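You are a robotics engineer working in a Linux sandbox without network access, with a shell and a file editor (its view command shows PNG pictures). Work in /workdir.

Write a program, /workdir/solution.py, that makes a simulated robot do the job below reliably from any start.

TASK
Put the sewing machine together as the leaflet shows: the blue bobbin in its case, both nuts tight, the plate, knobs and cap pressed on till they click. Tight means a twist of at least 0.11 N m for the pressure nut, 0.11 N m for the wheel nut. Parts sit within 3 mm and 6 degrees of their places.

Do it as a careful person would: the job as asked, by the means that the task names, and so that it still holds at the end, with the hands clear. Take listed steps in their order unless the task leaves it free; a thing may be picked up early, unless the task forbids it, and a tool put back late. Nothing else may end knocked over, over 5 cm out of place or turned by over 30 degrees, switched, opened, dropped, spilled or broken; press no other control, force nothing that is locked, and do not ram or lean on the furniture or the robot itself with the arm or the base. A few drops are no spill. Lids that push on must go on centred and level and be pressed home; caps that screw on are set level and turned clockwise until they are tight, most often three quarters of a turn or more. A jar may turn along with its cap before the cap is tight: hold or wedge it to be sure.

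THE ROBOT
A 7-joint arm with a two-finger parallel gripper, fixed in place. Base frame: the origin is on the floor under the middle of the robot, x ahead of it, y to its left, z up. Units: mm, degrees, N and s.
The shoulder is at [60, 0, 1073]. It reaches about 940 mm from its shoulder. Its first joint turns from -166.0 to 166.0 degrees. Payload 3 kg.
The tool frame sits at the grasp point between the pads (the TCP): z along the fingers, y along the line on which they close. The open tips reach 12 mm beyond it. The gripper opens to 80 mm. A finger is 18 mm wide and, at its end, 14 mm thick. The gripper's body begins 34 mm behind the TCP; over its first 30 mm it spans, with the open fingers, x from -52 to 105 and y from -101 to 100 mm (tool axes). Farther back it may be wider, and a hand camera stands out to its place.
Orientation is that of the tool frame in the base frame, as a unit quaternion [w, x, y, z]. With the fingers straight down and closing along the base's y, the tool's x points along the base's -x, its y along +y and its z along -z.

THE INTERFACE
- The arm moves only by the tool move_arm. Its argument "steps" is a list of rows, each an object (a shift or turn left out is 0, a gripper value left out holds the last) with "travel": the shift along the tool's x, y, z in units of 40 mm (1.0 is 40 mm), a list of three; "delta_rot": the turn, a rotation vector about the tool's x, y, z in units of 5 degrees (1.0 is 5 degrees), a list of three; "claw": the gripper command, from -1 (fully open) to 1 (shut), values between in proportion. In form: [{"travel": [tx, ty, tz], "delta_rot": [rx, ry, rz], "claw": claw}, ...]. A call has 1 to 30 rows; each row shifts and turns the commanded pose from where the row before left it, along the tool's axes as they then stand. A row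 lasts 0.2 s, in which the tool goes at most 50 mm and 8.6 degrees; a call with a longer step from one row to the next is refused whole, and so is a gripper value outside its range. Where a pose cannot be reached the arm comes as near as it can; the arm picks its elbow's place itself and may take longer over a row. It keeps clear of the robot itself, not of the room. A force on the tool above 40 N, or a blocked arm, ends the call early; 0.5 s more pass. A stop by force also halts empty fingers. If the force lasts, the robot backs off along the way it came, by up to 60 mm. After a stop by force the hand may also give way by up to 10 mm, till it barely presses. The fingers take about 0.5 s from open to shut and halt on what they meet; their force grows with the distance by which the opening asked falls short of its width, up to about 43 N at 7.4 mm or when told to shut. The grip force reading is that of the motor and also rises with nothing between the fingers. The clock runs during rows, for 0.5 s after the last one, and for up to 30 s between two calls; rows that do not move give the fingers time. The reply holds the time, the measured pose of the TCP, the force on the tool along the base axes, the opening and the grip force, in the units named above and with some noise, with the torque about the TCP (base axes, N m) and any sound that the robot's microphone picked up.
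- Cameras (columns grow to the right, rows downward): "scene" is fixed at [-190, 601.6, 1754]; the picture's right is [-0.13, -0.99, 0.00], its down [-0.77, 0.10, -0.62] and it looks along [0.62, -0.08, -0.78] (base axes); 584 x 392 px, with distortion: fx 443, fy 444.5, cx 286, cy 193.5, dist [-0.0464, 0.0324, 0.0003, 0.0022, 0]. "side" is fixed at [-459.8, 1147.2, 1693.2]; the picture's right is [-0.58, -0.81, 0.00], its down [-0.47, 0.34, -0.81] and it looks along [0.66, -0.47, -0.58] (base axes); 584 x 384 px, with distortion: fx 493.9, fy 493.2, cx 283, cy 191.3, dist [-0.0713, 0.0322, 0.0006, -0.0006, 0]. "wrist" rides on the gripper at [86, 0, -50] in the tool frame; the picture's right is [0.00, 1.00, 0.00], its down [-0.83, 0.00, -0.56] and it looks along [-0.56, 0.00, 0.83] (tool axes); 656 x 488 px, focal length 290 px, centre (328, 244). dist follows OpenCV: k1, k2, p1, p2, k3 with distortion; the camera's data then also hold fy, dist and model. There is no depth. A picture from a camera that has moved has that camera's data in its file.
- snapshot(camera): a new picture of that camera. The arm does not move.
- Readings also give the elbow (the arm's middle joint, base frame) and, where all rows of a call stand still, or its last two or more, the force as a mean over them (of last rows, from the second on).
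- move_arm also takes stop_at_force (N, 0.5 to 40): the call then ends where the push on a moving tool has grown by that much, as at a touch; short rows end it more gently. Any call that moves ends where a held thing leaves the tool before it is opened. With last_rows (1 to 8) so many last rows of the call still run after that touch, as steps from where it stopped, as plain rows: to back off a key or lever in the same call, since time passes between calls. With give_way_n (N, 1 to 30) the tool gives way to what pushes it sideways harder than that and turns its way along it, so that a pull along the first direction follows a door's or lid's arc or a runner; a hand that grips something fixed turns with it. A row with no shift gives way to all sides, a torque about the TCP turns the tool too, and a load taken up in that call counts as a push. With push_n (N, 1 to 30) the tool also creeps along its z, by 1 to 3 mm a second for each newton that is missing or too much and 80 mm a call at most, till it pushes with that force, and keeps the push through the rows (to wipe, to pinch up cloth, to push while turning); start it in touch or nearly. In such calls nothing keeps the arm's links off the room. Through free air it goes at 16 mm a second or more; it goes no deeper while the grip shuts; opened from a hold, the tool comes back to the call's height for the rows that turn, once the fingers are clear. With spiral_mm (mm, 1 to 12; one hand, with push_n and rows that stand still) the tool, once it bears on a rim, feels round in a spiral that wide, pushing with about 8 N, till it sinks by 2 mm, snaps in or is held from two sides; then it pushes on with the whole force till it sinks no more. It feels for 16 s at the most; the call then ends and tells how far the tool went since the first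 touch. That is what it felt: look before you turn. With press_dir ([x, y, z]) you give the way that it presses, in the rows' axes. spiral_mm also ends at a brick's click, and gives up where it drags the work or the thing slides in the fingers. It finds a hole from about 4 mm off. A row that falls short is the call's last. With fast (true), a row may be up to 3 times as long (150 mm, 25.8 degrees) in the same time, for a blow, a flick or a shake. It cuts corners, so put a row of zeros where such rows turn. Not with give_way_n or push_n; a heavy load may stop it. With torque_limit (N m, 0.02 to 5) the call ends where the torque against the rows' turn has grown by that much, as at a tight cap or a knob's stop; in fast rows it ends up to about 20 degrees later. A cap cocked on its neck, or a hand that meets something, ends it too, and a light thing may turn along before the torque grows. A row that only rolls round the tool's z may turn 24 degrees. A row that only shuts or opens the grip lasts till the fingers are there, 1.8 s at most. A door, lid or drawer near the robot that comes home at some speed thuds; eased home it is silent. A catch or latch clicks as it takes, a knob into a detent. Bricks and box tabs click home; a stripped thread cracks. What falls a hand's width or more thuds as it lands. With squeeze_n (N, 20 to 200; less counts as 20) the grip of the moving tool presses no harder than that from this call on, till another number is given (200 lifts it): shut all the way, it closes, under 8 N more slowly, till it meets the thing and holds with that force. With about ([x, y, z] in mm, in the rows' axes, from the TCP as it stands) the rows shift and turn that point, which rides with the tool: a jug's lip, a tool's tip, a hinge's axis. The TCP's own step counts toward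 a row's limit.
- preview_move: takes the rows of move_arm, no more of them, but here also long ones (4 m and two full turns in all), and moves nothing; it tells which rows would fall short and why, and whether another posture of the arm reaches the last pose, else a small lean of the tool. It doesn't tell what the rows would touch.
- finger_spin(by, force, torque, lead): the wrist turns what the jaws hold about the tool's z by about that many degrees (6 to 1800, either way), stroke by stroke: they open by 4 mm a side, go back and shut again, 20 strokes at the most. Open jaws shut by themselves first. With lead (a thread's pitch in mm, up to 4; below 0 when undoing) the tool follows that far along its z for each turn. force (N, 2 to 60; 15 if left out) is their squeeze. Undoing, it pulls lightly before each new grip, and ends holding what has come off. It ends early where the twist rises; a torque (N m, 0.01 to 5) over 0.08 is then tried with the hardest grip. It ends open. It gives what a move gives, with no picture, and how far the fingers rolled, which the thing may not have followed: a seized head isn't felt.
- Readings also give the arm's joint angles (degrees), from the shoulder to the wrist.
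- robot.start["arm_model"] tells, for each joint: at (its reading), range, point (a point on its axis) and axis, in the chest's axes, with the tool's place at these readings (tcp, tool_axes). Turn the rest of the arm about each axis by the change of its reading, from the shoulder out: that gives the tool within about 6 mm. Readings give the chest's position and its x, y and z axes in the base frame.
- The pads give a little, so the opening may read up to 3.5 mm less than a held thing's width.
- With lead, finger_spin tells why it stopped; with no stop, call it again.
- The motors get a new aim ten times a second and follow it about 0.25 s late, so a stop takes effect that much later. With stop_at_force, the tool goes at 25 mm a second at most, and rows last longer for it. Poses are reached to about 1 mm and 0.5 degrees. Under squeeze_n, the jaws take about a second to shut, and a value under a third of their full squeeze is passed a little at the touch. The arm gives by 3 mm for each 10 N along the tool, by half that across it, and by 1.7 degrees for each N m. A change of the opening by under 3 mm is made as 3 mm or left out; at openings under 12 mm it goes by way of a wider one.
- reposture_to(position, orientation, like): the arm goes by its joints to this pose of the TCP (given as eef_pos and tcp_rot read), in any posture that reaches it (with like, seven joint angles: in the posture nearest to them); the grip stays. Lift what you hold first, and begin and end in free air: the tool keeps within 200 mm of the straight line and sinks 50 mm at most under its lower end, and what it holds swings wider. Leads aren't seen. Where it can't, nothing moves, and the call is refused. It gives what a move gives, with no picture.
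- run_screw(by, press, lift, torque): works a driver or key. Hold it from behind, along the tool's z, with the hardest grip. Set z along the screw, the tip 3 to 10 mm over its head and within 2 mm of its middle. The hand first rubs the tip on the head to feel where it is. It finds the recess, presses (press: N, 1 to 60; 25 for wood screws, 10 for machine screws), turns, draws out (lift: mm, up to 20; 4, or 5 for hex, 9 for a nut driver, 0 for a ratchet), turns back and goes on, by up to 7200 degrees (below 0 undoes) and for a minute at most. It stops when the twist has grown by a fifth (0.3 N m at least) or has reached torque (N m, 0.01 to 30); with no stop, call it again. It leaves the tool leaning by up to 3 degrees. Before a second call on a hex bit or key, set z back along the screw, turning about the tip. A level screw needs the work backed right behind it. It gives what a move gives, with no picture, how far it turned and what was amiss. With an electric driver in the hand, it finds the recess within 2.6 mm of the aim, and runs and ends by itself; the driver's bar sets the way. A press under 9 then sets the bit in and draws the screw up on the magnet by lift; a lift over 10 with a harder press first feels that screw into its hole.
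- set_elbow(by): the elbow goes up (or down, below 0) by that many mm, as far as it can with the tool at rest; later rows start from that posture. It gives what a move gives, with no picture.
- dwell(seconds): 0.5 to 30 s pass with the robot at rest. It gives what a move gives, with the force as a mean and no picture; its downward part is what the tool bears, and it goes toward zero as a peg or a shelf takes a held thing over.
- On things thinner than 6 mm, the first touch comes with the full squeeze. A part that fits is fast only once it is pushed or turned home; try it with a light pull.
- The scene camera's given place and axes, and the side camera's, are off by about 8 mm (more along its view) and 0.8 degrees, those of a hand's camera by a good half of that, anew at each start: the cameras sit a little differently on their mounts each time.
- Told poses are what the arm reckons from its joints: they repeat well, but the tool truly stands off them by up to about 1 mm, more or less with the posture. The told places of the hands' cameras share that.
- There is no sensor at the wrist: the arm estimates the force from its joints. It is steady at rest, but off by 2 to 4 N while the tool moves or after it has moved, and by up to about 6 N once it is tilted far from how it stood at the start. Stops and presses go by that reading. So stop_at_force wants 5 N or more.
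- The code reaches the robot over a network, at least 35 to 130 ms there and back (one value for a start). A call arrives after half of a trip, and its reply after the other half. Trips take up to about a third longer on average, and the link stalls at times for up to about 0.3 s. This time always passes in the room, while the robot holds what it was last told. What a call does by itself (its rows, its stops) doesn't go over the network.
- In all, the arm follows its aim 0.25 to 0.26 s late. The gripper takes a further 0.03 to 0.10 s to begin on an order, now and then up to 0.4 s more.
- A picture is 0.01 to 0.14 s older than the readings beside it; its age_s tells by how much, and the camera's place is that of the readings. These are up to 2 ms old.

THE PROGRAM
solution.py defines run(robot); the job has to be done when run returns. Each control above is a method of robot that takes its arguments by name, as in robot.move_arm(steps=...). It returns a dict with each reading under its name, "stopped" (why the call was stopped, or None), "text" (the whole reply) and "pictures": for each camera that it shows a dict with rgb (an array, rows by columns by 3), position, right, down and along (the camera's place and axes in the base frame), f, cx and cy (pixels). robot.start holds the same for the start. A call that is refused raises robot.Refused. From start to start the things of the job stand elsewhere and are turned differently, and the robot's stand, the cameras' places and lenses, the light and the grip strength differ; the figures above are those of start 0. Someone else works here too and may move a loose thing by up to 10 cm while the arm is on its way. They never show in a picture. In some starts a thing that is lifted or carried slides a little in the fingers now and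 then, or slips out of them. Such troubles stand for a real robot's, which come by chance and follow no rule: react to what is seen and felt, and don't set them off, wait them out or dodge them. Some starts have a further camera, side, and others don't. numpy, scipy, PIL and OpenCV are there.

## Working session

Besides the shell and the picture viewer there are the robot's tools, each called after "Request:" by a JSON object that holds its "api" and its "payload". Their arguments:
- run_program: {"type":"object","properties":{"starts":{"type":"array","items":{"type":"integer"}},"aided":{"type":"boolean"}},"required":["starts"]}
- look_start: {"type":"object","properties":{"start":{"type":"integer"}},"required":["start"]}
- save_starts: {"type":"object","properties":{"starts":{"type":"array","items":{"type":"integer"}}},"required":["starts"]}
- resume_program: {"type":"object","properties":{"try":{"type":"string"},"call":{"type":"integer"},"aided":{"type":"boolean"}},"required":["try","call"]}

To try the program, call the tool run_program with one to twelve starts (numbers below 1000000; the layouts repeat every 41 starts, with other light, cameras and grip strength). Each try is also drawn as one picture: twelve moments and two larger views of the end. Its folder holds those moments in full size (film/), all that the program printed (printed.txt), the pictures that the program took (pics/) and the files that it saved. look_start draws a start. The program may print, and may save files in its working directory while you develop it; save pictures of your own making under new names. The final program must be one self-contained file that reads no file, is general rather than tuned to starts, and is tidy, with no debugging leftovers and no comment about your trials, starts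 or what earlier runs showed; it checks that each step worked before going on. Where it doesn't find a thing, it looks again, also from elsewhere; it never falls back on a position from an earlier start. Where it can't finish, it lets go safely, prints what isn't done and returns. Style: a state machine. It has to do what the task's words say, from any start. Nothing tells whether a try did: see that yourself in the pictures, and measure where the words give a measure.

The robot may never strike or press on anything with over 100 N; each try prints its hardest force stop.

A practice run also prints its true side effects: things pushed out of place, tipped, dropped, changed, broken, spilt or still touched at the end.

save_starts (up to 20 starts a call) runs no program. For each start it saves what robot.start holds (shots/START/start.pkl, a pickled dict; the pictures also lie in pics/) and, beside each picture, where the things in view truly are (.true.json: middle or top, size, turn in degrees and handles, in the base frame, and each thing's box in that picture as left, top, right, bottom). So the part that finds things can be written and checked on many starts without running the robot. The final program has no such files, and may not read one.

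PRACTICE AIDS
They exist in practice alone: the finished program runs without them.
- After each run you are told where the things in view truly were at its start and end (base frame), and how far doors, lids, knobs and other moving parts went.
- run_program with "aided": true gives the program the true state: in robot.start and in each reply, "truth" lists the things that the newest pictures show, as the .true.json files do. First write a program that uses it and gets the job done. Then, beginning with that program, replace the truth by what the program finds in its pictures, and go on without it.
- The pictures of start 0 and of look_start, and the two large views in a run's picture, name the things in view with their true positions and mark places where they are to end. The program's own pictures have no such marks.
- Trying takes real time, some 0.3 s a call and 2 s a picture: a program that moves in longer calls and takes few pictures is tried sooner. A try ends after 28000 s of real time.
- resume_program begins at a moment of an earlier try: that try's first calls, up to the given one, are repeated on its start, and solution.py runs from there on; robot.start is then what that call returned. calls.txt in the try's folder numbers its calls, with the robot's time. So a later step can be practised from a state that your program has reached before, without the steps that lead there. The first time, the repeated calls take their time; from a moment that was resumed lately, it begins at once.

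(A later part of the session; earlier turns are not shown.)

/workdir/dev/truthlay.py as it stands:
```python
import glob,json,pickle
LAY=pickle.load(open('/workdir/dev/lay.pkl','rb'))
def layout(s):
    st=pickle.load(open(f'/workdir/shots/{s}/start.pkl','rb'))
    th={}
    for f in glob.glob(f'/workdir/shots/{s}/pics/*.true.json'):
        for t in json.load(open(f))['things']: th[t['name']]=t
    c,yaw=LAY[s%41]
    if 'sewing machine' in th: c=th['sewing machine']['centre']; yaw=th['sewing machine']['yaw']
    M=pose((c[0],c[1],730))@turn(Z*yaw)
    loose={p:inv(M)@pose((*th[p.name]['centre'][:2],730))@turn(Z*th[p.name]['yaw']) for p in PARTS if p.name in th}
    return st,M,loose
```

```bash
cd /workdir; cat src/a_head.py src/d_arm.py
```

```text
"""Put the sewing machine together in the order of its leaflet.

Lengths are in mm, angles in degrees, poses are 4 x 4 matrices. Once the machine is found,
all poses are in its frame: the origin lies on the table under the middle of its base,
x points to the hand wheel's end, y to the back and z up.
"""
import re
from collections import Counter
from contextlib import suppress
from dataclasses import dataclass
from functools import cached_property, lru_cache
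from heapq import heappop, heappush
from itertools import product

import cv2
import numpy as np
from scipy.optimize import least_squares, linear_sum_assignment
from scipy.spatial.transform import Rotation

X, Y, Z = np.eye(3)


class Trouble(Exception):
    """A step did not go as it should."""


# ---------------------------------------------------------------- geometry

def unit(v):
    v = np.asarray(v, float)
    return v / np.linalg.norm(v, axis=-1, keepdims=True)


def pose(position=(0, 0, 0), axes=np.eye(3)):
    T = np.eye(4)
    T[:3, :3], T[:3, 3] = axes, position
    return T


def turn(vector):
    """The pose that is turned about the origin by this rotation vector."""
    return pose(axes=Rotation.from_rotvec(np.array(vector, float), degrees=True).as_matrix())


def turn_of(T):
    return Rotation.from_matrix(T[..., :3, :3]).as_rotvec(degrees=True)


def square(axes):
    u, _, vt = np.linalg.svd(axes)
    return u @ vt


def aimed(position, z, x):
    """The pose at a position with its z along z and its x as near to x as can be."""
    z = unit(z)
    x = unit(np.asarray(x, float) - z * np.dot(x, z))
    return pose(position, np.column_stack([x, np.cross(z, x), z]))


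def carry(T, points):
    return np.asarray(points, float) @ T[:3, :3].T + T[:3, 3]


def between(A, B, share):
    step = turn(turn_of(inv(A) @ B) * share)
    return pose(A[:3, 3] + (B[:3, 3] - A[:3, 3]) * share, (A @ step)[:3, :3])


def lattice(*spans):
    return np.stack(np.meshgrid(*spans, indexing="ij"), -1).reshape(-1, len(spans)).astype(float)


inv = np.linalg.inv
norm = np.linalg.norm
CIRCLE = np.array([carry(turn(Z * angle), X) for angle in range(0, 360, 15)])


# ---------------------------------------------------------------- the arm

def told_tool(reading):
    w, x, y, z = reading["tcp_rot"]
    return pose(reading["eef_pos"], Rotation.from_quat([x, y, z, w]).as_matrix())


def legs(a, b):
    """In how many calls to go from one posture to another, so that the arm keeps to the line between them."""
    return np.ceil(np.abs((b - a) / (40, 30, 40, 40, 60, 60, 150)).max(-1) + 1e-6)


def cheapest_path(nodes, risk, roomy):
    """The postures, by their numbers, through which to get from the first to the second; or None."""
    seconds = 0.65 * legs(nodes[:, None], nodes) + np.abs(nodes[:, None] - nodes).max(-1) / 40
    queue, reached = [(0.0, 0.0, True, [0])], set()
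    while queue:
        estimate, cost, weighed, path = heappop(queue)
        if path[-1] in reached:
            continue
        a, b = nodes[path[-2:][0]], nodes[path[-1]]
        q = np.linspace(a, b, int(np.abs((b - a) * (1, 1, 1, 1, 0.5, 0.5, 0.3)).max() / 2.5) + 4)
        if not weighed:
            extra = risk(q)
            heappush(queue, (estimate + extra, cost + extra, True, path))
        elif len(path) == 1 or all(roomy(q[k::4]).all() for k in (2, 0, 1, 3)):
            if path[-1] == 1:
                return path
            reached.add(path[-1])
            for node in set(range(len(nodes))) - reached:
                further = cost + seconds[path[-1], node]
                heappush(queue, (further + 1.5 * seconds[node, 1] * (node != 1), further, False, path + [node]))
    return None


class Arm:
    """Moves the arm, keeps track of the pose it was told, and steers round the obstacles."""

    def __init__(self, robot):
        self.robot = robot
        self.reading = robot.start
        self.calibration = Calibration(robot.start)
        self.origin = np.eye(4)
        self.kinematics = Kinematics(robot.start, self.origin)
        self.aim = self.tool
        self.unload()
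        self.sounds = []
        self.dice = np.random.default_rng(0)

    def unload(self):
        self.load = np.zeros((0, 4))    # balls round what the hand holds
        self.lever = np.zeros(3)        # the direction in which its weight must not pull

    def work_in(self, origin):
        self.aim = inv(origin) @ self.origin @ self.aim
        self.origin = origin
        self.kinematics = Kinematics(self.robot.start, origin)

    @property
    def tool(self):
        return inv(self.origin) @ self.calibration.bias(self.joints) @ told_tool(self.reading)

    @property
    def joints(self):
        return np.array(self.reading["joint angles"])

    @property
    def opening(self):
        return self.reading["grip_width"]

    @property
    def force(self):
        return np.array(self.reading["ft_force"]) @ self.origin[:3, :3]

    @property
    def torque(self):
        return np.array(self.reading["ft_torque"]) @ self.origin[:3, :3]

    def note(self, reply):
        """Keep a reply's readings and sounds; tells why the call was stopped, if it was."""
        self.reading = reply
        self.sounds += re.findall(r"[a-z]+", str(reply.get("heard") or ""))
        return reply["stopped"]

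    def send(self, rows, **options):
        return self.note(self.robot.move_arm(steps=rows, **options))

    def glide(self, *goals, pace=20.0, swing=6.0, **options):
        """Go through the poses in straight lines, by `pace` mm a row; tells why it stopped, if it did."""
        stations = [self.aim]
        for goal in goals:
            start = stations[-1]
            whole = inv(start) @ goal
            count = int(np.ceil(max(norm(whole[:3, 3]) / pace, norm(turn_of(whole)) / swing, 1e-6)))
            stations += [between(start, goal, k / count) for k in range(1, count + 1)]
        for first in range(0, len(stations) - 1, 30):
            leg = np.array(stations[first:first + 31])
            steps = inv(leg[:-1]) @ leg[1:]
            rows = [{"travel": (step[:3, 3] / 40).tolist(), "delta_rot": (turn_of(step) / 5).tolist()} for step in steps]
            stopped = self.send(rows, **options)
            self.aim = self.nearest_on(leg) if stopped else leg[-1]
            if stopped:
                return stopped
        return None

    def nearest_on(self, stations):
        """A stopped call leaves the commanded pose on its line, as far along as the tool got."""
        line = np.array([between(a, b, share) for a, b in zip(stations, stations[1:]) for share in np.linspace(0, 1, 21)])
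        off = inv(line) @ self.tool
        distance = np.hypot(norm(off[:, :3, 3], axis=1), norm(turn_of(off), axis=1))
        return line[distance.argmin()] if distance.min() < 3 else self.tool

    def open_to(self, width):
        self.send([{"claw": float(np.clip(1 - width / 40, -1, 1))}])

    def shut(self, squeeze=200):
        self.send([{"claw": 1.0}, {}], squeeze_n=squeeze)

    def gaps(self, q, obstacles):
        """How much room the arm, the hand and its load have in each posture."""
        tools = self.kinematics.forward(q)
        balls = np.vstack([HAND, fingers(self.opening), self.load])
        return np.minimum(self.kinematics.arm_gap(q, obstacles), tool_gap(tools, balls, obstacles))

    def waypoints(self, ends, scatter):
        """Postures over and in front of the straight way between two, with the load's lever level."""
        grid = lattice(np.linspace(0, 1, 6), (0, -90, -180), (0, 50, 110, 190, 300))
        seeds = ends[0] + grid[:, :1] * (ends[1] - ends[0]) + self.dice.normal(0, scatter, (len(grid), 7))
        goals, places = self.kinematics.forward(seeds), self.kinematics.forward(ends)[:, :3, 3]
        goals[:, :3, 3] = places[0] + grid[:, :1] * (places[1] - places[0]) + grid * (0, 1, 1)
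        lever = goals[:, :3, :3] @ self.lever
        levelling = unit(np.cross(Z, lever) + 1e-9) * np.arcsin(lever[:, 2:])
        goals[:, :3, :3] = Rotation.from_rotvec(levelling).as_matrix() @ goals[:, :3, :3]
        q = self.kinematics.solve(goals, seeds, rounds=10)[0]
        return np.clip(q, self.kinematics.low + 10, self.kinematics.high - 10)

    def route(self, end, obstacles):
        """Postures that lead to `end` on straight lines in joint space: quickly, and with room to spare."""
        ends = np.array([self.joints, end])
        places, room = self.kinematics.forward(ends)[:, :3, 3], self.gaps(ends, obstacles)

        def roomy(q):
            away = norm(self.kinematics.forward(q)[:, None, :3, 3] - places, axis=2)
            return self.gaps(q, obstacles) >= np.minimum((np.minimum(room * 0.7, room - 1) + away * 0.15).min(1), 35)

        def risk(q):
            """In seconds: a load is to be carried low, over the table and with no pull on its lever."""
            tools = self.kinematics.forward(q)
            high, out = tools[:, 2, 3].max() - places[:, 2].max(), TABLE_FRONT + 50 - tools[:, 1, 3].min()
            pull = np.abs(tools[:, 2, :3] @ self.lever).max() - 0.45
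            return np.maximum([high / 80, out / 25, pull * 40], 0).sum() if len(self.load) else 0

        nodes = ends
        for scatter in (0, 10, 20, 35):
            more = self.waypoints(ends, scatter)
            nodes = np.vstack([nodes, more[roomy(more)]])
            path = cheapest_path(nodes, risk, roomy)
            if path:
                return nodes[path[1:]]
        raise Trouble("no free way for the arm")

    def travel(self, goal, q, obstacles):
        """Go to the pose `goal` in the posture q."""
        here = self.joints
        for corner in self.route(q, obstacles):
            for station in np.linspace(here, corner, int(legs(here, corner)) + 1)[1:]:
                self.reposture(goal if np.allclose(station, q) else self.kinematics.forward(station)[0], station)
            here = corner

    def reposture(self, goal, q, splits=2):
        in_base = inv(self.calibration.bias(q)) @ self.origin @ goal
        x, y, z, w = Rotation.from_matrix(in_base[:3, :3]).as_quat().tolist()
        try:
            stopped = self.note(self.robot.reposture_to(position=in_base[:3, 3].tolist(), orientation=[w, x, y, z],
                                                        like=q.tolist()))
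        except self.robot.Refused:
            if not splits:
                raise
            halfway = (self.joints + q) / 2
            self.reposture(self.kinematics.forward(halfway)[0], halfway, splits - 1)
            return self.reposture(goal, q, splits - 1)
        self.aim = self.tool if stopped else goal
        if stopped:
            raise Trouble(f"the arm was stopped on its way: {stopped}")
```

```bash
cd /workdir; cat src/b_model.py src/i_plan.py
```

```text
# ---------------------------------------------------------------- the machine and its parts

@dataclass(frozen=True, eq=False)
class Part:
    """A part's frame lies in the middle of the side that goes on first; its z points away."""
    name: str
    radius: float
    height: float
    width: float        # where the fingers take it
    tips: float         # height of the finger tips over its foot
    leans: tuple        # of the hand against its axis, the best first
    seat: np.ndarray    # where it belongs
    entry: float        # how far over its seat it first meets the machine
    rest: float         # how far over its seat a light push leaves it
    fixing: str

    @property
    def middle(self):
        return Z * self.height / 2


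def upright(x, y, z):
    return pose((x, y, z))


WELL = (-154.0, -12.0)
STEEP = (0, 15, 30, 40)
PARTS = (
    Part("bobbin case", 17.5, 16, 35, 10, (-10,), upright(*WELL, 34.8), 17, 11, "drop"),
    Part("wound bobbin", 10.5, 11.5, 21, 6, (-10,), upright(*WELL, 39), 12, 8.5, "drop"),
    Part("cover plate", 41, 16, 26, 5, (-10,), upright(*WELL, 52), 3, 1, "click"),
    Part("presser spring", 6.5, 20, 13, 6, STEEP, upright(-79, 6, 232), 34, 0, "slide"),
    Part("pressure nut", 11.5, 14, 23, 2, (0,), upright(-79, 6, 252), 14, 6, "screw"),
    Part("stitch knob", 19, 22, 38, 5, STEEP, aimed((114, -35.8, 125), -Y, Z), 14, 2, "click"),
    Part("tension knob", 14, 20, 28, 5, STEEP, aimed((-77, -27.5, 165), -Y, Z), 14, 2, "click"),
    Part("hand wheel", 52, 36, 34.5, 17, STEEP + (45,), aimed((161.3, 0, 200), X, Z), 47, 0, "slide"),
    Part("wheel nut", 16, 17, 32, 2, STEEP + (45,), aimed((197.5, 0, 200), X, Z), 11, 7.5, "screw"),
    Part("empty bobbin", 10.5, 11.5, 21, 2, STEEP, upright(117, 0, 240), 13, 0, "slide"),
    Part("thread reel", 15.5, 44, 31, 24, STEEP, upright(24, 0, 227.7), 56.3, 0, "slide"),
    Part("reel cap", 13, 15, 26, 2, STEEP, upright(24, 0, 271.7), 12.3, 2, "click"),
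)
CASE, BLUE_BOBBIN, PLATE, SPRING, PRESSURE_NUT, _, _, WHEEL, WHEEL_NUT, EMPTY_BOBBIN, REEL, CAP = PARTS
REVERSIBLE = (BLUE_BOBBIN, SPRING, EMPTY_BOBBIN, REEL)
HANDLE_THICKNESS = 9.0
PITCHES = {PRESSURE_NUT: 1.0, WHEEL_NUT: 1.25}


class Solid:
    """An obstacle: a box with these half sizes about its frame, widened by `rim` all round its z."""

    def __init__(self, frame, half, rim=0.0):
        self.middle = frame[:3, 3].astype(np.float32)
        self.axes = frame[:3, :3].astype(np.float32)
        self.half = np.array(half, np.float32)
        self.rim = np.float32(rim)
        self.reach = np.abs(self.axes) @ (self.half + (rim, rim, 0))
        self.top = self.middle[2] + self.reach[2]

    def distance(self, points):
        out = np.maximum(np.abs((points - self.middle) @ self.axes) - self.half, 0)
        return np.hypot(np.maximum(np.hypot(out[..., 0], out[..., 1]) - self.rim, 0), out[..., 2])

    def hides(self, eye, points):
        """Whether its box stands between the eye and each of the points."""
        start, rays = (eye - self.middle) @ self.axes, (points - eye) @ self.axes + 1e-9
        half = self.half + (self.rim, self.rim, 0)
        one, other = (-half - start) / rays, (half - start) / rays
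        enter, leave = np.minimum(one, other).max(-1), np.maximum(one, other).min(-1)
        return (enter < leave) & (enter < 1) & (leave > 0)


def block(x0, x1, y0, y1, z0, z1):
    low, high = np.array([x0, y0, z0]), np.array([x1, y1, z1])
    return Solid(pose((low + high) / 2), (high - low) / 2)


def rod(start, end, radius):
    along = np.subtract(end, start)
    return Solid(aimed(np.add(start, end) / 2, along, (0.6, 0.7, 0.4)), (0, 0, norm(along) / 2), radius)


def solids_of(part, T, margin=0):
    """The obstacles that a part is at this pose."""
    if part is PLATE:
        shapes = [((30, 28, 1.5), 0), ((4.5, 13, 8), 0)]
    elif part is WHEEL:
        shapes = [((0, 0, 8), 52), ((0, 0, 18), 17)]
    else:
        shapes = [((0, 0, part.height / 2), part.radius)]
    return [Solid(T @ pose(Z * half[2]), half + Z * margin, rim + margin) for half, rim in shapes]


TABLE_FRONT = -265.0
BED_HEIGHT = 55.0
TABLE = block(-600, 600, TABLE_FRONT - 10, 440, -60, 0)
MACHINE = [
    block(-205, 205, -100, 100, 0, 27),         # base
    block(-192, 192, -88, 88, 0, 55),           # bed
    block(-105, -54, -27, 27, 120, 232),        # head
    block(-100, -62, -26, 16, 55, 120),         # needle and presser foot
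    block(-63, -51, -42, -26, 205, 225),        # take-up lever
    rod((-54, 0, 200), (50, 0, 200), 30),       # arm
    rod((50, 0, 200), (162, 0, 200), 37),
    rod((117, 0, 55), (117, 0, 200), 38),       # column
    rod((117, 0, 55), (117, 0, 80), 50),
    rod((162, 0, 200), (208, 0, 200), 6),       # shaft
    rod((-77, -27, 165), (-77, -42, 165), 4),   # knob spindles
    rod((114, -35, 125), (114, -50, 125), 4),
    rod((-79, 6, 230), (-79, 6, 266), 3),       # presser post, reel pin, winder
    rod((24, 0, 228), (24, 0, 284), 3),
    rod((117, 0, 235), (117, 0, 253), 3),
]
LEAFLET = pose((-315, 264, 0)) @ turn(Z * 10)
LEAFLET_BOARD = Solid(LEAFLET @ pose((0, -120, 0)) @ turn(X * -30) @ pose((0, 70, 155)), (257, 70, 175))
ROOM = [
    LEAFLET_BOARD,
    block(595, 900, -900, 900, -700, 2000),     # walls
    block(-900, 900, 435, 900, -700, 2000),
]


def supports(points, level, margin):
    """Whether the table, or at its level the machine's bed, lies under the points and `margin` round them."""
    half = (192, 88) if level > BED_HEIGHT / 2 else (570, -TABLE_FRONT)
    return (np.abs(points[..., :2]) < np.subtract(half, margin)).all(-1)


def leaning(lean):
    """The tool pointing down at the origin; leaning above 0 lifts the camera."""
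    return turn(Y * -lean) @ aimed((0, 0, 0), -Z, X)


def grip_pose(part, lean):
    """The tool in the frame of a part that it takes."""
    return pose(Z * (part.tips + np.abs(leaning(lean)[2, [0, 2]]) @ (9, 8))) @ leaning(lean) @ pose(Z * -4)


def takes(part, slant, yaws):
    """How a resting part can be pinched: its width, at which of the hand's yaws, and up to what height."""
    if part is PLATE:
        return [(part.width, (0, 180), part.height), (HANDLE_THICKNESS, (90, 270), part.height)]
    if slant == 90:
        return [(part.height, (90, 270), 1.7 * part.radius), (2 * part.radius, (0, 180), part.radius + 2),
                (np.hypot(2 * part.radius, part.height), yaws, part.radius)]
    return [(part.width, yaws, part.height)]


def pinch(low, high, width, opening, lean, tilt, aside, ahead, depth):
    """The tool over the origin, before and after the fingers shut on `depth` mm of what is there; or None.

    The tips stay between the heights `low` and `high`. Tilting lifts one finger. Shutting takes
    the tilt out, and draws in a part that stands aside.
    """
    rise, roll = np.sin(np.radians([lean, abs(tilt)]))
    highest = high - width / 2 * roll - ahead * rise
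    tips = max(highest - depth, low + 9 * rise + (opening / 2 + 14) * roll)
    if highest - tips < 3.99:
        return None
    hand = leaning(lean) @ pose(Z * -12)
    return pose((-ahead, aside, tips)) @ turn(X * tilt) @ hand, pose((-ahead, 0, tips)) @ hand


def resting(part, slant):
    """The pose of a part that rests over the origin, turned about its y: by 90 on its side, by 180 upside down."""
    depth = np.abs(turn(Y * slant)[2, [0, 2]]) @ (part.radius, part.height / 2)
    return pose(Z * depth) @ turn(Y * slant) @ pose(-part.middle)


def slant_of(T):
    return 90 * round(np.degrees(np.arccos(np.clip(T[2, 2], -1, 1))) / 90)


def turning_grip(part, lean, slants):
    """The tool in the frame of a part, with the pads on much of its flank and the tips off the table at both slants."""
    axes = leaning(lean)[:3, :3]
    places = lattice(np.arange(-18, 18.1, 0.5), (0,), np.arange(-10, part.height + 20, 0.5))
    tips = places[:, None] + lattice((-9, 9), (0,), (12,)) @ axes.T
    free = np.all([carry(resting(part, slant), tips)[..., 2] > 1.5 for slant in slants], (0, 2))
    if part is WHEEL:
        free &= (tips[..., 2] > part.tips).all(1)
    flank = (np.linspace(0, 1, 24)[:, None] * Z * part.height - places[:, None]) @ axes
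    cover = np.clip(np.minimum(9 - np.abs(flank[..., 0]), 10 - np.abs(flank[..., 2] - 2)), 0, 3).mean(1)
    cover -= norm(places + 3 * axes[:, 2] - part.middle, axis=1) / 100
    return pose(places[np.where(free, cover, -np.inf).argmax()], axes)


# ---------------------------------------------------------------- planning grips

HOVER = 55.0        # over a grip on the table
STANDOFF = 40.0     # from where a part meets the machine
SLACK = 14.0        # by which the fingers open wider than a part
CAMERA = np.array([86.0, 0, -50])
STROKES = (45, 30, 20)  # to either side, of a leaning hand that turns a nut
YAWS = np.arange(0, 360, 15)
FINE_YAWS = np.arange(0, 360, 5)
# The hand's lean and tilt, how far aside and ahead of the part it is, and how deep it takes it.
PLAIN_PINCHES = lattice((0, 15, 30, 45, 55), (0,), (0,), (0,), (16, 8))
TIGHT_PINCHES = lattice((0, 12, 15, 18, 21, 25, 30, 35, 40, 48), (0, 3, -3, 6, -6), (0, 13, -13, 25, -25), (0, -4), (10, 4))
# The hand's lean as it takes a fallen part, and how far it swings before setting it down.
RIGHTING = ((-30, 80), (50, -80), (-22, 74), (42, -74))


@dataclass
class Way:
    """Tool poses to go through; the arm travels to the first one in the posture `joints`."""
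    cost: float
    track: np.ndarray
    joints: np.ndarray


@dataclass
class Grip:
    way: Way
    hold: np.ndarray    # the part in the tool's frame
    width: float
    opening: float
    mount: Way = None   # to its seat, if it can be mounted from this grip
    slant: float = 0.0  # at which it is otherwise to be set down


def is_axial(hold):
    """Whether a part is held along the tool's z."""
    return hold[2, 2] < -0.99


def on_its_axis(part, T):
    """Whether a part at T is on its post or over its seat."""
    local = inv(part.seat) @ T
    return norm(local[:2, 3]) < 4 and local[2, 2] > 0.95


class Planner:
    """Knows where the parts are, and finds ways for the arm among them."""

    def __init__(self, arm):
        self.arm = arm
        self.loose = {}
        self.mounted = []

    def solids(self, but=None, margin=0):
        poses = {**self.loose, **{part: part.seat for part in self.mounted}}
        return [solid for part, T in poses.items() if part is not but for solid in solids_of(part, T, margin)]

    def obstacles(self, but=None):
        return MACHINE + ROOM + self.solids(but)

    def best_way(self, tracks, balls, obstacles, least=2.5, extra=0.0, near=None):
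        """The easiest of the tracks (tracks x poses) on which the balls keep `least` from the obstacles, or None.

        `near` is the posture at the other end of a carry, which should be short.
        """
        tracks, room = np.array(tracks), np.full(len(tracks), np.inf)
        free = np.flatnonzero(self.arm.kinematics.within_reach(tracks).all(1))
        for tools in tracks.swapaxes(0, 1)[::-1]:
            if len(free):
                room[free] = np.min([room[free], tool_gap(tools[free], balls, obstacles), tool_gap(tools[free], HAND, [TABLE])], 0)
                free = free[room[free] > least]
        if not len(free):
            return None
        index, q, cost = self.arm.kinematics.follow(tracks[free], obstacles + [TABLE])
        if not len(index):
            return None
        index = free[index]
        cost = cost + (np.maximum(15 - room[index], 0) / 6) ** 2 + np.broadcast_to(extra, len(tracks))[index]
        cost += np.abs(q - self.arm.joints).max(1) / 200 if near is None else np.abs(q - near).max(1) / 70
        return Way(cost.min(), tracks[index[cost.argmin()]], q[cost.argmin()])

    def table_way(self, T, hold, opening, yaws, obstacles, near=None):
        """Down to a part that rests at T, or is to rest there, with a view of it if that can be had."""
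        goals = T @ np.array([turn(Z * yaw) for yaw in yaws]) @ inv(hold)
        tracks = np.array([pose(Z * height) for height in (HOVER, 25, 0)]) @ goals[:, None]
        eyes = tracks[..., :3, :3] @ CAMERA + tracks[..., :3, 3]
        hidden = np.any([solid.hides(T[:3, 3] + Z * 6, eyes) for solid in obstacles], 0)
        balls = np.vstack([HAND, fingers(opening) - (0, 0, 2, 0)])
        return self.best_way(tracks, balls, obstacles, extra=hidden @ (2.0, 0, 1.0), near=near)

    def seat_way(self, part, hold, near=None):
        """Along a part's axis to its seat; best with no weight pulling it round between the pads."""
        stations = [(part.entry + STANDOFF, 0), (part.entry, 0), (part.rest if part.fixing == "drop" else 0, 0)]
        strokes = (0,)
        if part.fixing == "screw" and not is_axial(hold):
            strokes = STROKES
            stations += [(0, share) for share in (-0.5, -1, -0.5, 0, 0.5, 1)]
        yaws = (180,) if part in (CASE, BLUE_BOBBIN, PLATE) else YAWS
        tracks = np.array([[part.seat @ pose(Z * height) @ turn(Z * (yaw + share * stroke)) @ inv(hold)
                            for height, share in stations] for stroke in strokes for yaw in yaws])
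        pull = (tracks[:, 0] @ hold)[:, 2, 0] ** 2 * (12 if part is WHEEL else 0.5)
        shortness = np.repeat(np.arange(len(strokes)) * 1.5, len(yaws))
        return self.best_way(tracks, HAND, self.obstacles(part), extra=shortness + pull, near=near)

    def direct_grip(self, part, T, obstacles):
        """The best grip from which a part that stands at T can be mounted, or None."""
        best, least = None, np.inf
        for rank, lean in enumerate(part.leans):
            hold, opening = inv(grip_pose(part, lean)), part.width + SLACK
            mount = rank < least and self.seat_way(part, hold)
            way = mount and self.table_way(T, hold, opening, (0, 180) if part is PLATE else YAWS, obstacles, mount.joints)
            if way and way.cost + mount.cost + rank < least:
                best, least = Grip(way, hold, part.width, opening, mount), way.cost + mount.cost + rank
        return best

    def shifting_grip(self, part, T, obstacles):
        """A grip by which a part that rests at T can at least be taken to a handier place, or None."""
        slant, low = slant_of(T), part.tips if part in (PLATE, WHEEL) else 1.5
        place = T @ inv(resting(part, slant))
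        best, least = None, np.inf
        for pinches, any_yaw, slack in ((PLAIN_PINCHES, YAWS, SLACK), (TIGHT_PINCHES, FINE_YAWS, 8)):
            for (order, (width, yaws, high)), pinched in product(enumerate(takes(part, slant, any_yaw)), pinches):
                lean, tilt, aside, ahead, depth = pinched
                opening = width + slack + 2 * abs(aside)
                rank = order ** 2 * 0.7 + lean / 30 + abs(tilt) / 10 + abs(aside) / 25 + abs(ahead) / 8 + 4 / depth
                poses = rank < least and opening <= 80 and pinch(low, high, width, opening, *pinched)
                way = poses and self.table_way(place, inv(poses[0]), opening, yaws, obstacles)
                if way and way.cost + rank < least:
                    hold = inv(way.track[-1] @ inv(poses[0]) @ poses[1]) @ T
                    best, least = Grip(way, hold, width, opening, slant=slant), way.cost + rank
            if least < 7:
                break
        return best

    def righting_grip(self, part, T, obstacles):
        """A grip by which a part on its side or upside down can be turned a quarter nearer to upright, or None."""
        best, least = None, np.inf
        place = T @ inv(resting(part, slant_of(T)))
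        for rank, (lean, swing) in enumerate(RIGHTING):
            slant = np.sign(swing) * slant_of(T)
            grip = turning_grip(part, slant + lean, (slant, slant - swing))
            yaws = YAWS if abs(slant) == 180 else (180 * (swing < 0),)
            way = self.table_way(place, inv(resting(part, slant) @ grip), part.width + SLACK, yaws, obstacles)
            if way and way.cost + rank < least:
                best, least = Grip(way, inv(grip), part.width, part.width + SLACK, slant=slant - swing), way.cost + rank
        return best

    def seat_grip(self, part, T):
        """A grip on a part that is on its post but not yet fast, or None."""
        height = (inv(part.seat) @ T)[2, 3]
        for lean in part.leans if part.fixing != "drop" or height > part.rest - 1 else ():
            hold = inv(grip_pose(part, lean))
            mount = self.seat_way(part, hold)
            if mount:
                track = [pose(part.seat[:3, 2] * (stop - part.entry)) @ mount.track[1]
                         for stop in (part.entry + STANDOFF, height + 20, height)]
                return Grip(Way(mount.cost, np.array(track), mount.joints), hold, part.width, part.width + 8, mount)
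        return None

    def best_grip(self, part, T, obstacles):
        """A grip that gets a part at T mounted, or nearer to upright."""
        return (self.righting_grip if slant_of(T) else self.direct_grip)(part, T, obstacles)

    def next_grip(self, part):
        """The grip that brings a loose part furthest toward its seat, or None."""
        T, obstacles = self.loose[part], self.obstacles(part)
        if on_its_axis(part, T):
            return self.seat_grip(part, T)
        if part in (PLATE, WHEEL) and slant_of(T):
            return None
        grip = self.best_grip(part, T, obstacles) or self.shifting_grip(part, T, obstacles)
        if grip and grip.mount:
            grip.mount = self.seat_way(part, grip.hold, grip.way.joints)
        return grip

    def in_the_way(self, part):
        """The loose parts that keep the hand from this one."""
        fixed = MACHINE + ROOM + [solid for other in self.mounted for solid in solids_of(other, other.seat)]
        grip = self.shifting_grip(part, self.loose[part], fixed)
        return [other for other, T in self.loose.items() if grip and other is not part
                and tool_gap(grip.way.track, np.vstack([HAND, fingers(grip.opening)]), solids_of(other, T)).min() < 5]

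    def shut_in_by_wheel(self):
        """The loose parts that will be hard to get at once the wheel is on."""
        wheel = solids_of(WHEEL, WHEEL.seat) + solids_of(WHEEL_NUT, WHEEL_NUT.seat)
        return [part for part, T in self.loose.items() if part is not WHEEL and norm(T[:2, 3] - WHEEL.seat[:2, 3]) < 260
                and not self.best_grip(part, T, MACHINE + ROOM + wheel)]

    def free_spots(self, part):
        """Places on the table for a part, the handiest first, and away from the part that is due."""
        due = next(other for other in PARTS if other not in self.mounted)
        crowd = self.obstacles(part) + (solids_of(due, self.loose[due], 70) if due in self.loose else [])
        spots = lattice(np.arange(-420, 421, 20), np.arange(TABLE_FRONT + 45 + part.radius, 1, 15), (10,))
        room = np.min([solid.distance(spots) for solid in crowd], 0) - part.radius
        reach, far = (norm((spots - point)[:, :2], axis=1) for point in (self.arm.kinematics.shoulder, self.arm.aim[:3, 3]))
        safety = np.minimum(room, 60) + np.minimum(spots[:, 1] - TABLE_FRONT, 90) / 2
        score = np.where(room > 20, safety - np.abs(reach - 520) / 8 - far / 8, -np.inf)
        while np.isfinite(score.max()):
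            spot = spots[score.argmax()]
            score[norm(spots - spot, axis=1) < 55] = -np.inf
            yield spot * (1, 1, 0)

    def handy_place(self, part, hold, grip):
        """A way to set a held part down where it is easy to take."""
        obstacles = self.obstacles(part)
        later = obstacles + solids_of(WHEEL, WHEEL.seat) * (PARTS.index(part) > PARTS.index(WHEEL))
        hold, settled = hold @ inv(resting(part, grip.slant)), resting(part, abs(90 * round(grip.slant / 90)))
        turns = [YAWS]
        if part is PLATE or slant_of(settled) == 90:
            turns = [(yaw,) for yaw in range(0, 360, 30)]
        best, least = None, np.inf
        for count, spot in enumerate(self.free_spots(part)):
            for yaws in turns:
                way = self.table_way(pose(spot), hold, grip.width + SLACK, yaws, obstacles, self.arm.joints)
                again = way and self.best_grip(part, way.track[-1] @ hold @ turn(Z * 180 * (grip.slant < 0)) @ settled, later)
                if again and way.cost / 2 + again.way.cost < least:
                    best, least = way, way.cost / 2 + again.way.cost
            if least < 5 + count:
                break
        if not best:
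            raise Trouble("there is no free place to set it down")
        return best
```

```bash
cd /workdir; cat dev/mk.sh dev/spy.py dev/only.py dev/sp.sh dev/lib.py; ls runs | tail -20
```

```text
cd /workdir; cat src/[a-y]_*.py "$@" > solution.py; python3 -m py_compile solution.py && python3 -m pyflakes solution.py 2>/dev/null | grep -v redefinition; rm -rf __pycache__; true


# ---- development only
import pickle, traceback, time
np.set_printoptions(suppress=True,precision=2,linewidth=220)
STATES=('find_machine','survey','search','search_seat','choose','approach','grasp','lift','set_down','bring','aim','insert','press','spin','stroke','release','verify','back_off','give_up','finish')
DROP={}; ONLY=(); MAXCALLS=1400
_identify=identify
def identify(views,place,radius,parts,missing,screens):
    r=_identify(views,place,radius,parts,missing,screens)
    if r[1] and (r[0]>.22 or parts is not missing):
        c,tilt=SPY.true(r[1]); m=carry(r[2],r[1].middle)
        SPY.say('     ',('suspect' if parts is missing else 'EXAMINED'),r[1].name,len(views),'v r%.0f'%radius,'%.2f'%r[0],m.round(),slant_of(r[2]),'true',c.round(),tilt)
    return r
_fit=fit_outline; FITS=[]
def fit_outline(views,part,T,freedom,solids=(),step=1.0):
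    r=_fit(views,part,T,freedom,solids,step)
    if SPY.state in('approach','grasp','aim','verify'): FITS.append((SPY.state,part.name,round(float(r[1]),2),(inv(T)@r[0])[:3,3].round(1),len(SPY.log)-1,freedom[2]))
    return r
class Spy(Job):
    def __init__(s,robot):
        global SPY; SPY=s
        s.log=[]; s.truth={}; s.state=''; s.calls=0; s.shots=0; s.lines=[]; s.trace=[]; s.t_lift=0; s.dropped=Counter(); s.skipped=[]; s.info=''
        s.rng=np.random.default_rng(int(abs(robot.start['pictures']['wrist']['rgb'].astype(int).sum())))
        Job.__init__(s,Tap(robot,s))
    @property
    def to_do(s): return [p for p in PARTS if p not in s.plan.mounted and (not ONLY or p.name in ONLY or s.state=='survey')]
    def say(s,*a): s.lines.append(' '.join(str(x) for x in a))
    def snap(s):
        v=Job.snap(s); d=s.robot.last
        s.log.append(dict(name=s.state+(' '+s.part.name if s.part else ''),pic={k:x for k,x in d['pictures']['wrist'].items() if k!='rgb'},reading={k:v.reading[k] for k in('eef_pos','tcp_rot','grip_width','joint angles')},shot=s.shots,aim=s.arm.aim,truth=d.get('truth'),origin=s.arm.origin,hold=s.hold,loose={p.name:T for p,T in s.plan.loose.items()},mounted=[p.name for p in s.plan.mounted],call=s.calls))
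        for t in d.get('truth') or []:
            o=s.truth.get(t['name']); s.truth[t['name']]=t
            if o and (norm(np.subtract(o['centre'],t['centre']))>2.5 or abs(o['tilt']-t['tilt'])>5) and not (s.part and t['name']==s.part.name and s.state in('aim','verify')):
                s.say('   !moved',t['name'],carry(inv(s.arm.origin),o['centre']).round(),'->',carry(inv(s.arm.origin),t['centre']).round(),'tilt',t['tilt'],'in',s.state)
        return v
    def true(s,p): t=s.truth.get(p.name); return (carry(inv(s.arm.origin),t['centre']),t['tilt']) if t else (np.zeros(3),-1)
    def in_seat(s,part,views,highest):
        h=Job.in_seat(s,part,views,highest); T,sc=fit_outline(views,part,part.seat@pose(Z*highest/2),(1,1,highest/2+4,0,0,0)); c,tilt=s.true(part)
        s.info=f'{(inv(part.seat)@T)[:3,3]} {sc:.2f} {len(views)}v true {carry(inv(part.seat),c)-part.middle} {tilt}'; return h
    def after_setback(s,t):
        s.say('   TROUBLE',s.state,str(t)[:110],s.arm.reading['time'],FITS[-1][2:5] if s.state in('approach','grasp','aim','verify') and FITS else ''); return Job.after_setback(s,t)
    def drop(s):
        s.dropped[s.part]+=1; s.say('   FORCED DROP',s.part.name,'at',s.arm.tool[:3,3].round(),'tilt %.0f'%np.degrees(np.arccos((s.arm.tool@s.hold)[2,2].clip(-1,1))))
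        s.arm.open_to(s.grip.width+5); s.arm.send([{}]*3); s.arm.shut(); raise Trouble('forced drop')
    def bring(s):
        if s.dropped[s.part]<DROP.get(s.part.name,0):
            r=[s.arm.joints,*s.arm.route(s.grip.mount.joints,s.plan.obstacles()+[TABLE])]
            q=np.vstack([np.linspace(a,b,int(np.abs(a-b).max()/3)+4) for a,b in zip(r,r[1:])]); k=min(int(s.rng.uniform(0,1.25)*len(q)),len(q)-1)
            s.arm.travel(s.arm.kinematics.forward(q[k])[0],q[k],s.plan.obstacles()+[TABLE]); s.drop()
        return Job.bring(s)
    def finish(s):
        if DROP and s.to_do:
            p=s.to_do[0]; s.say('   SKIP',p.name,*s.true(p)); s.skipped.append(p.name); s.plan.loose.pop(p,None); s.plan.mounted.append(p); return s.search
        return Job.finish(s)
    def run(s):
        for n in STATES:
            if hasattr(s,n): setattr(s,n,s.wrap(n,getattr(s,n)))
        try: Job.run(s)
        except Exception: print(traceback.format_exc()[-600:])
        finally: s.save()
        if s.skipped: builtins.print('skipped',s.skipped)
    def save(s):
        open('spy.txt','w').write('\n'.join(s.lines)+'\n')
        pickle.dump(dict(fits=FITS,log=s.log,trace=s.trace,origin=s.arm.origin,error=s.calibration.error,start={k:x for k,x in s.robot.start.items() if k not in('pictures','truth')},mount=s.calibration.mount),open('log.pkl','wb'))
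    def wrap(s,n,f):
        def g():
            s.state=n; H=s.hold; t0=s.arm.reading['time']
            if n=='lift': s.t_lift=t0
            try: return f()
            finally:
                o=''
                if n=='survey': o=f'{s.arm.origin[:3,3]} found {len(s.plan.loose)} {s.calibration.error[6:]}'
                if n=='search' and s.arm.reading['time']>t0: o=f'took {s.arm.reading["time"]-t0:.0f} missing {[p.name for p in s.missing]}'
                if n=='choose' and s.grip: o=f'lean {np.degrees(np.arccos(np.clip(-s.grip.hold[2,2],-1,1))):.0f} {"direct" if s.grip.mount else "ASIDE %.0f"%s.grip.slant} cost {s.grip.way.cost:.1f}'
                if n=='grasp': o=f'w{s.arm.opening} g{s.arm.reading["gripper_force"]}'
                if n=='aim' and s.hold is not None:
                    c,tilt=s.true(s.part); tr=carry(inv(s.log[-1]['aim']@H),c)-s.part.middle; est=carry(inv(H)@s.hold,s.part.middle)-s.part.middle
                    s.say('   SLID' if (tilt>=0 and norm(tr)>2) or norm(est)>2 else '   hold',s.part.name,'t%.0f'%(t0-s.t_lift),'est',est,turn_of(inv(H)@s.hold)[1].round(),'true',tr,tilt)
                if n in('insert','press') and s.hold is not None: o=f'h{s.height():.1f} F{s.arm.force@s.part.seat[:3,:3]} off{(inv(s.part.seat)@s.line)[:2,3]}'
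                if n in('verify','search_seat'): o=s.info
                if len(o) or n in('set_down','back_off','spin','stroke','give_up'): s.say(f'#{s.calls} {n} {s.part.name if s.part else ""}',o)
        return g
class Tap:
    def __init__(s,robot,spy): s.r=robot; s.spy=spy; s.start=robot.start; s.Refused=robot.Refused
    def __getattr__(s,n):
        def f(**k):
            t0=s.spy.arm.reading['time']
            if s.spy.calls>MAXCALLS: raise KeyError('call cap')
            try: s.last=d=getattr(s.r,n)(**k)
            except s.Refused as e:
                s.spy.say('   REFUSED',n,s.spy.state,str(e)[:200],s.spy.arm.joints,np.round(k.get('like',0))); raise
            s.spy.calls+=1; s.spy.shots+=k.get('camera')=='wrist'
            s.spy.trace.append((s.spy.calls,s.spy.state,s.spy.part.name if s.spy.part else '',n,{x:k[x] for x in k if x!='steps'},len(k.get('steps',())),{x:d[x] for x in d if x not in('pictures','truth','text')}))
            if 'left the tool' in str(d.get('stopped')): s.spy.say('   SLIP',s.spy.part.name,'carried %.1f..%.1f s'%(t0-s.spy.t_lift,d['time']-s.spy.t_lift),'at',carry(inv(s.spy.arm.origin),d['eef_pos']).round())
            if d.get('heard') or (d.get('stopped') and 'as much as was asked' not in d['stopped']) or 'spiral_mm' in k:
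                s.spy.say(f'   #{s.spy.calls} {s.spy.state} {n}',d.get('heard') or '',(d.get('stopped') or '')[:110],{x:d[x] for x in d if x not in ('stops so far','time','eef_pos','tcp_rot','ft_force','mean force','ft_torque','gripper_force','joint angles','elbow','chest position','chest axes',"joints allow a turn about the tool's z of",'text','stopped','pictures','truth','taken','heard','grip_width')})
            return d
        return f
import builtins
def print(*a):
    if not any(w in str(a[0]) for w in(': in place',)) and (not DROP or 'File' in str(a[0])): builtins.print(*[str(x)[:600 if 'File' in str(x) else 70] for x in a])
def run(robot): Spy(robot).run()
ONLY=('hand wheel','wheel nut'); ATTEMPTS=0; MAXCALLS=700
#!/bin/sh
# notable lines of the spy logs
for d in "$@"; do echo "== $d"; grep -v "choose.* direct\|^#[0-9]* \(grasp\|insert\|press\|verify\|spin\|survey\|back_off\)\|^   hold\|press move_arm snap\|finger_spin\|forced drop\|${X:-qqq}" $d/spy.txt | sed 's/; the commanded pose.*{/ {/; s/; the commanded pose.*one//; s/np.float64//; s/array//; s/\. / /g; s/\.\]/]/g; s/  */ /g; s/ {}//' | cut -c1-150 | head -${N:-25}; done
import glob as _g, sys, pickle, json, time
for _f in sorted(_g.glob('/workdir/src/[a-y]_*.py')): exec(compile(open(_f).read(),_f,'exec'))
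sys.path.insert(0,'/workdir/dev'); from mont import mont
exec(open('/workdir/dev/truthlay.py').read())
np.set_printoptions(suppress=True,precision=2,linewidth=200)
class Lazy:
    def __init__(s,run,D,lens): s.run=run; s.D=D; s.lens=lens; s.log=D['log']; s.files=sorted((f for f in _g.glob(f'/workdir/runs/{run}/pics/*_wrist.png') if '/000_' not in f),key=lambda f:int(f.split('/')[-1].split('_')[0]))
    def __len__(s): return len(s.log)
    def __getitem__(s,k):
        if isinstance(k,slice): return [s[i] for i in range(len(s))[k]]
        l=s.log[k]; pic=dict(l['pic'])
        if not isinstance(pic.get('rgb'),np.ndarray): pic['rgb']=cv2.imread(s.files[l['shot']-1])[...,::-1]
        v=s.lens.settle(View(pic,l['reading']),s.D['origin']); v.name=l['name']; v.log=l; v.k=k; return v
def load(run):
    D=pickle.load(open(f'/workdir/runs/{run}/log.pkl','rb'))
    lens=Calibration.__new__(Calibration); lens.kinematics=Kinematics(D['start'],np.eye(4)); lens.mount=D['mount']; lens.error=D['error']
    return D,lens,Lazy(run,D,lens)
BY={p.name:p for p in PARTS}
def u8(x): return np.clip(x,0,255).astype(np.uint8)
def crop(v,P,half,size=300):
    c=v.project(P); r=half*290/norm(P-v.eye); g=np.linspace(-r,r,size); gx,gy=np.meshgrid(g,g)
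    im=u8(cv2.remap(v.rgb,(gx+c[0]).astype(np.float32),(gy+c[1]).astype(np.float32),cv2.INTER_CUBIC))
    return im,(lambda uv:(uv-c+r)*(size-1)/(2*r))
def show(v,p,T,solids=(),size=300,zoom=1.4):
    im,f=crop(v,carry(T,Z*p.height/2),max(p.radius,p.height/2)*zoom+3,size)
    pts,_=outline(p,carry(inv(T),v.eye)); W=carry(T,pts); W=W[v.sees(W,solids)]
    for u in f(v.project(W)): cv2.circle(im,(int(round(u[0])),int(round(u[1]))),1,(255,0,255),-1)
    return im
def truth_of(D,first=True):
    th={}
    for l in D['log']:
        if first and l['name']!='survey': continue
        for t in l.get('truth') or []: th[t['name']]=t
    out={}
    for p in PARTS:
        if p.name in th:
            t=th[p.name]; T=inv(D['origin'])@pose(t['centre'])@turn(Z*t['yaw']); T[2,3]=0; out[p]=T
    return out
025_start3
026_start12
026_start29
027_start1
027_start2
027_start6
027_start8
028_start2
029_start1
029_start11
029_start13
029_start14
029_start15
029_start8
030_start16
030_start18
030_start19
030_start20
030_start21
030_start8
```

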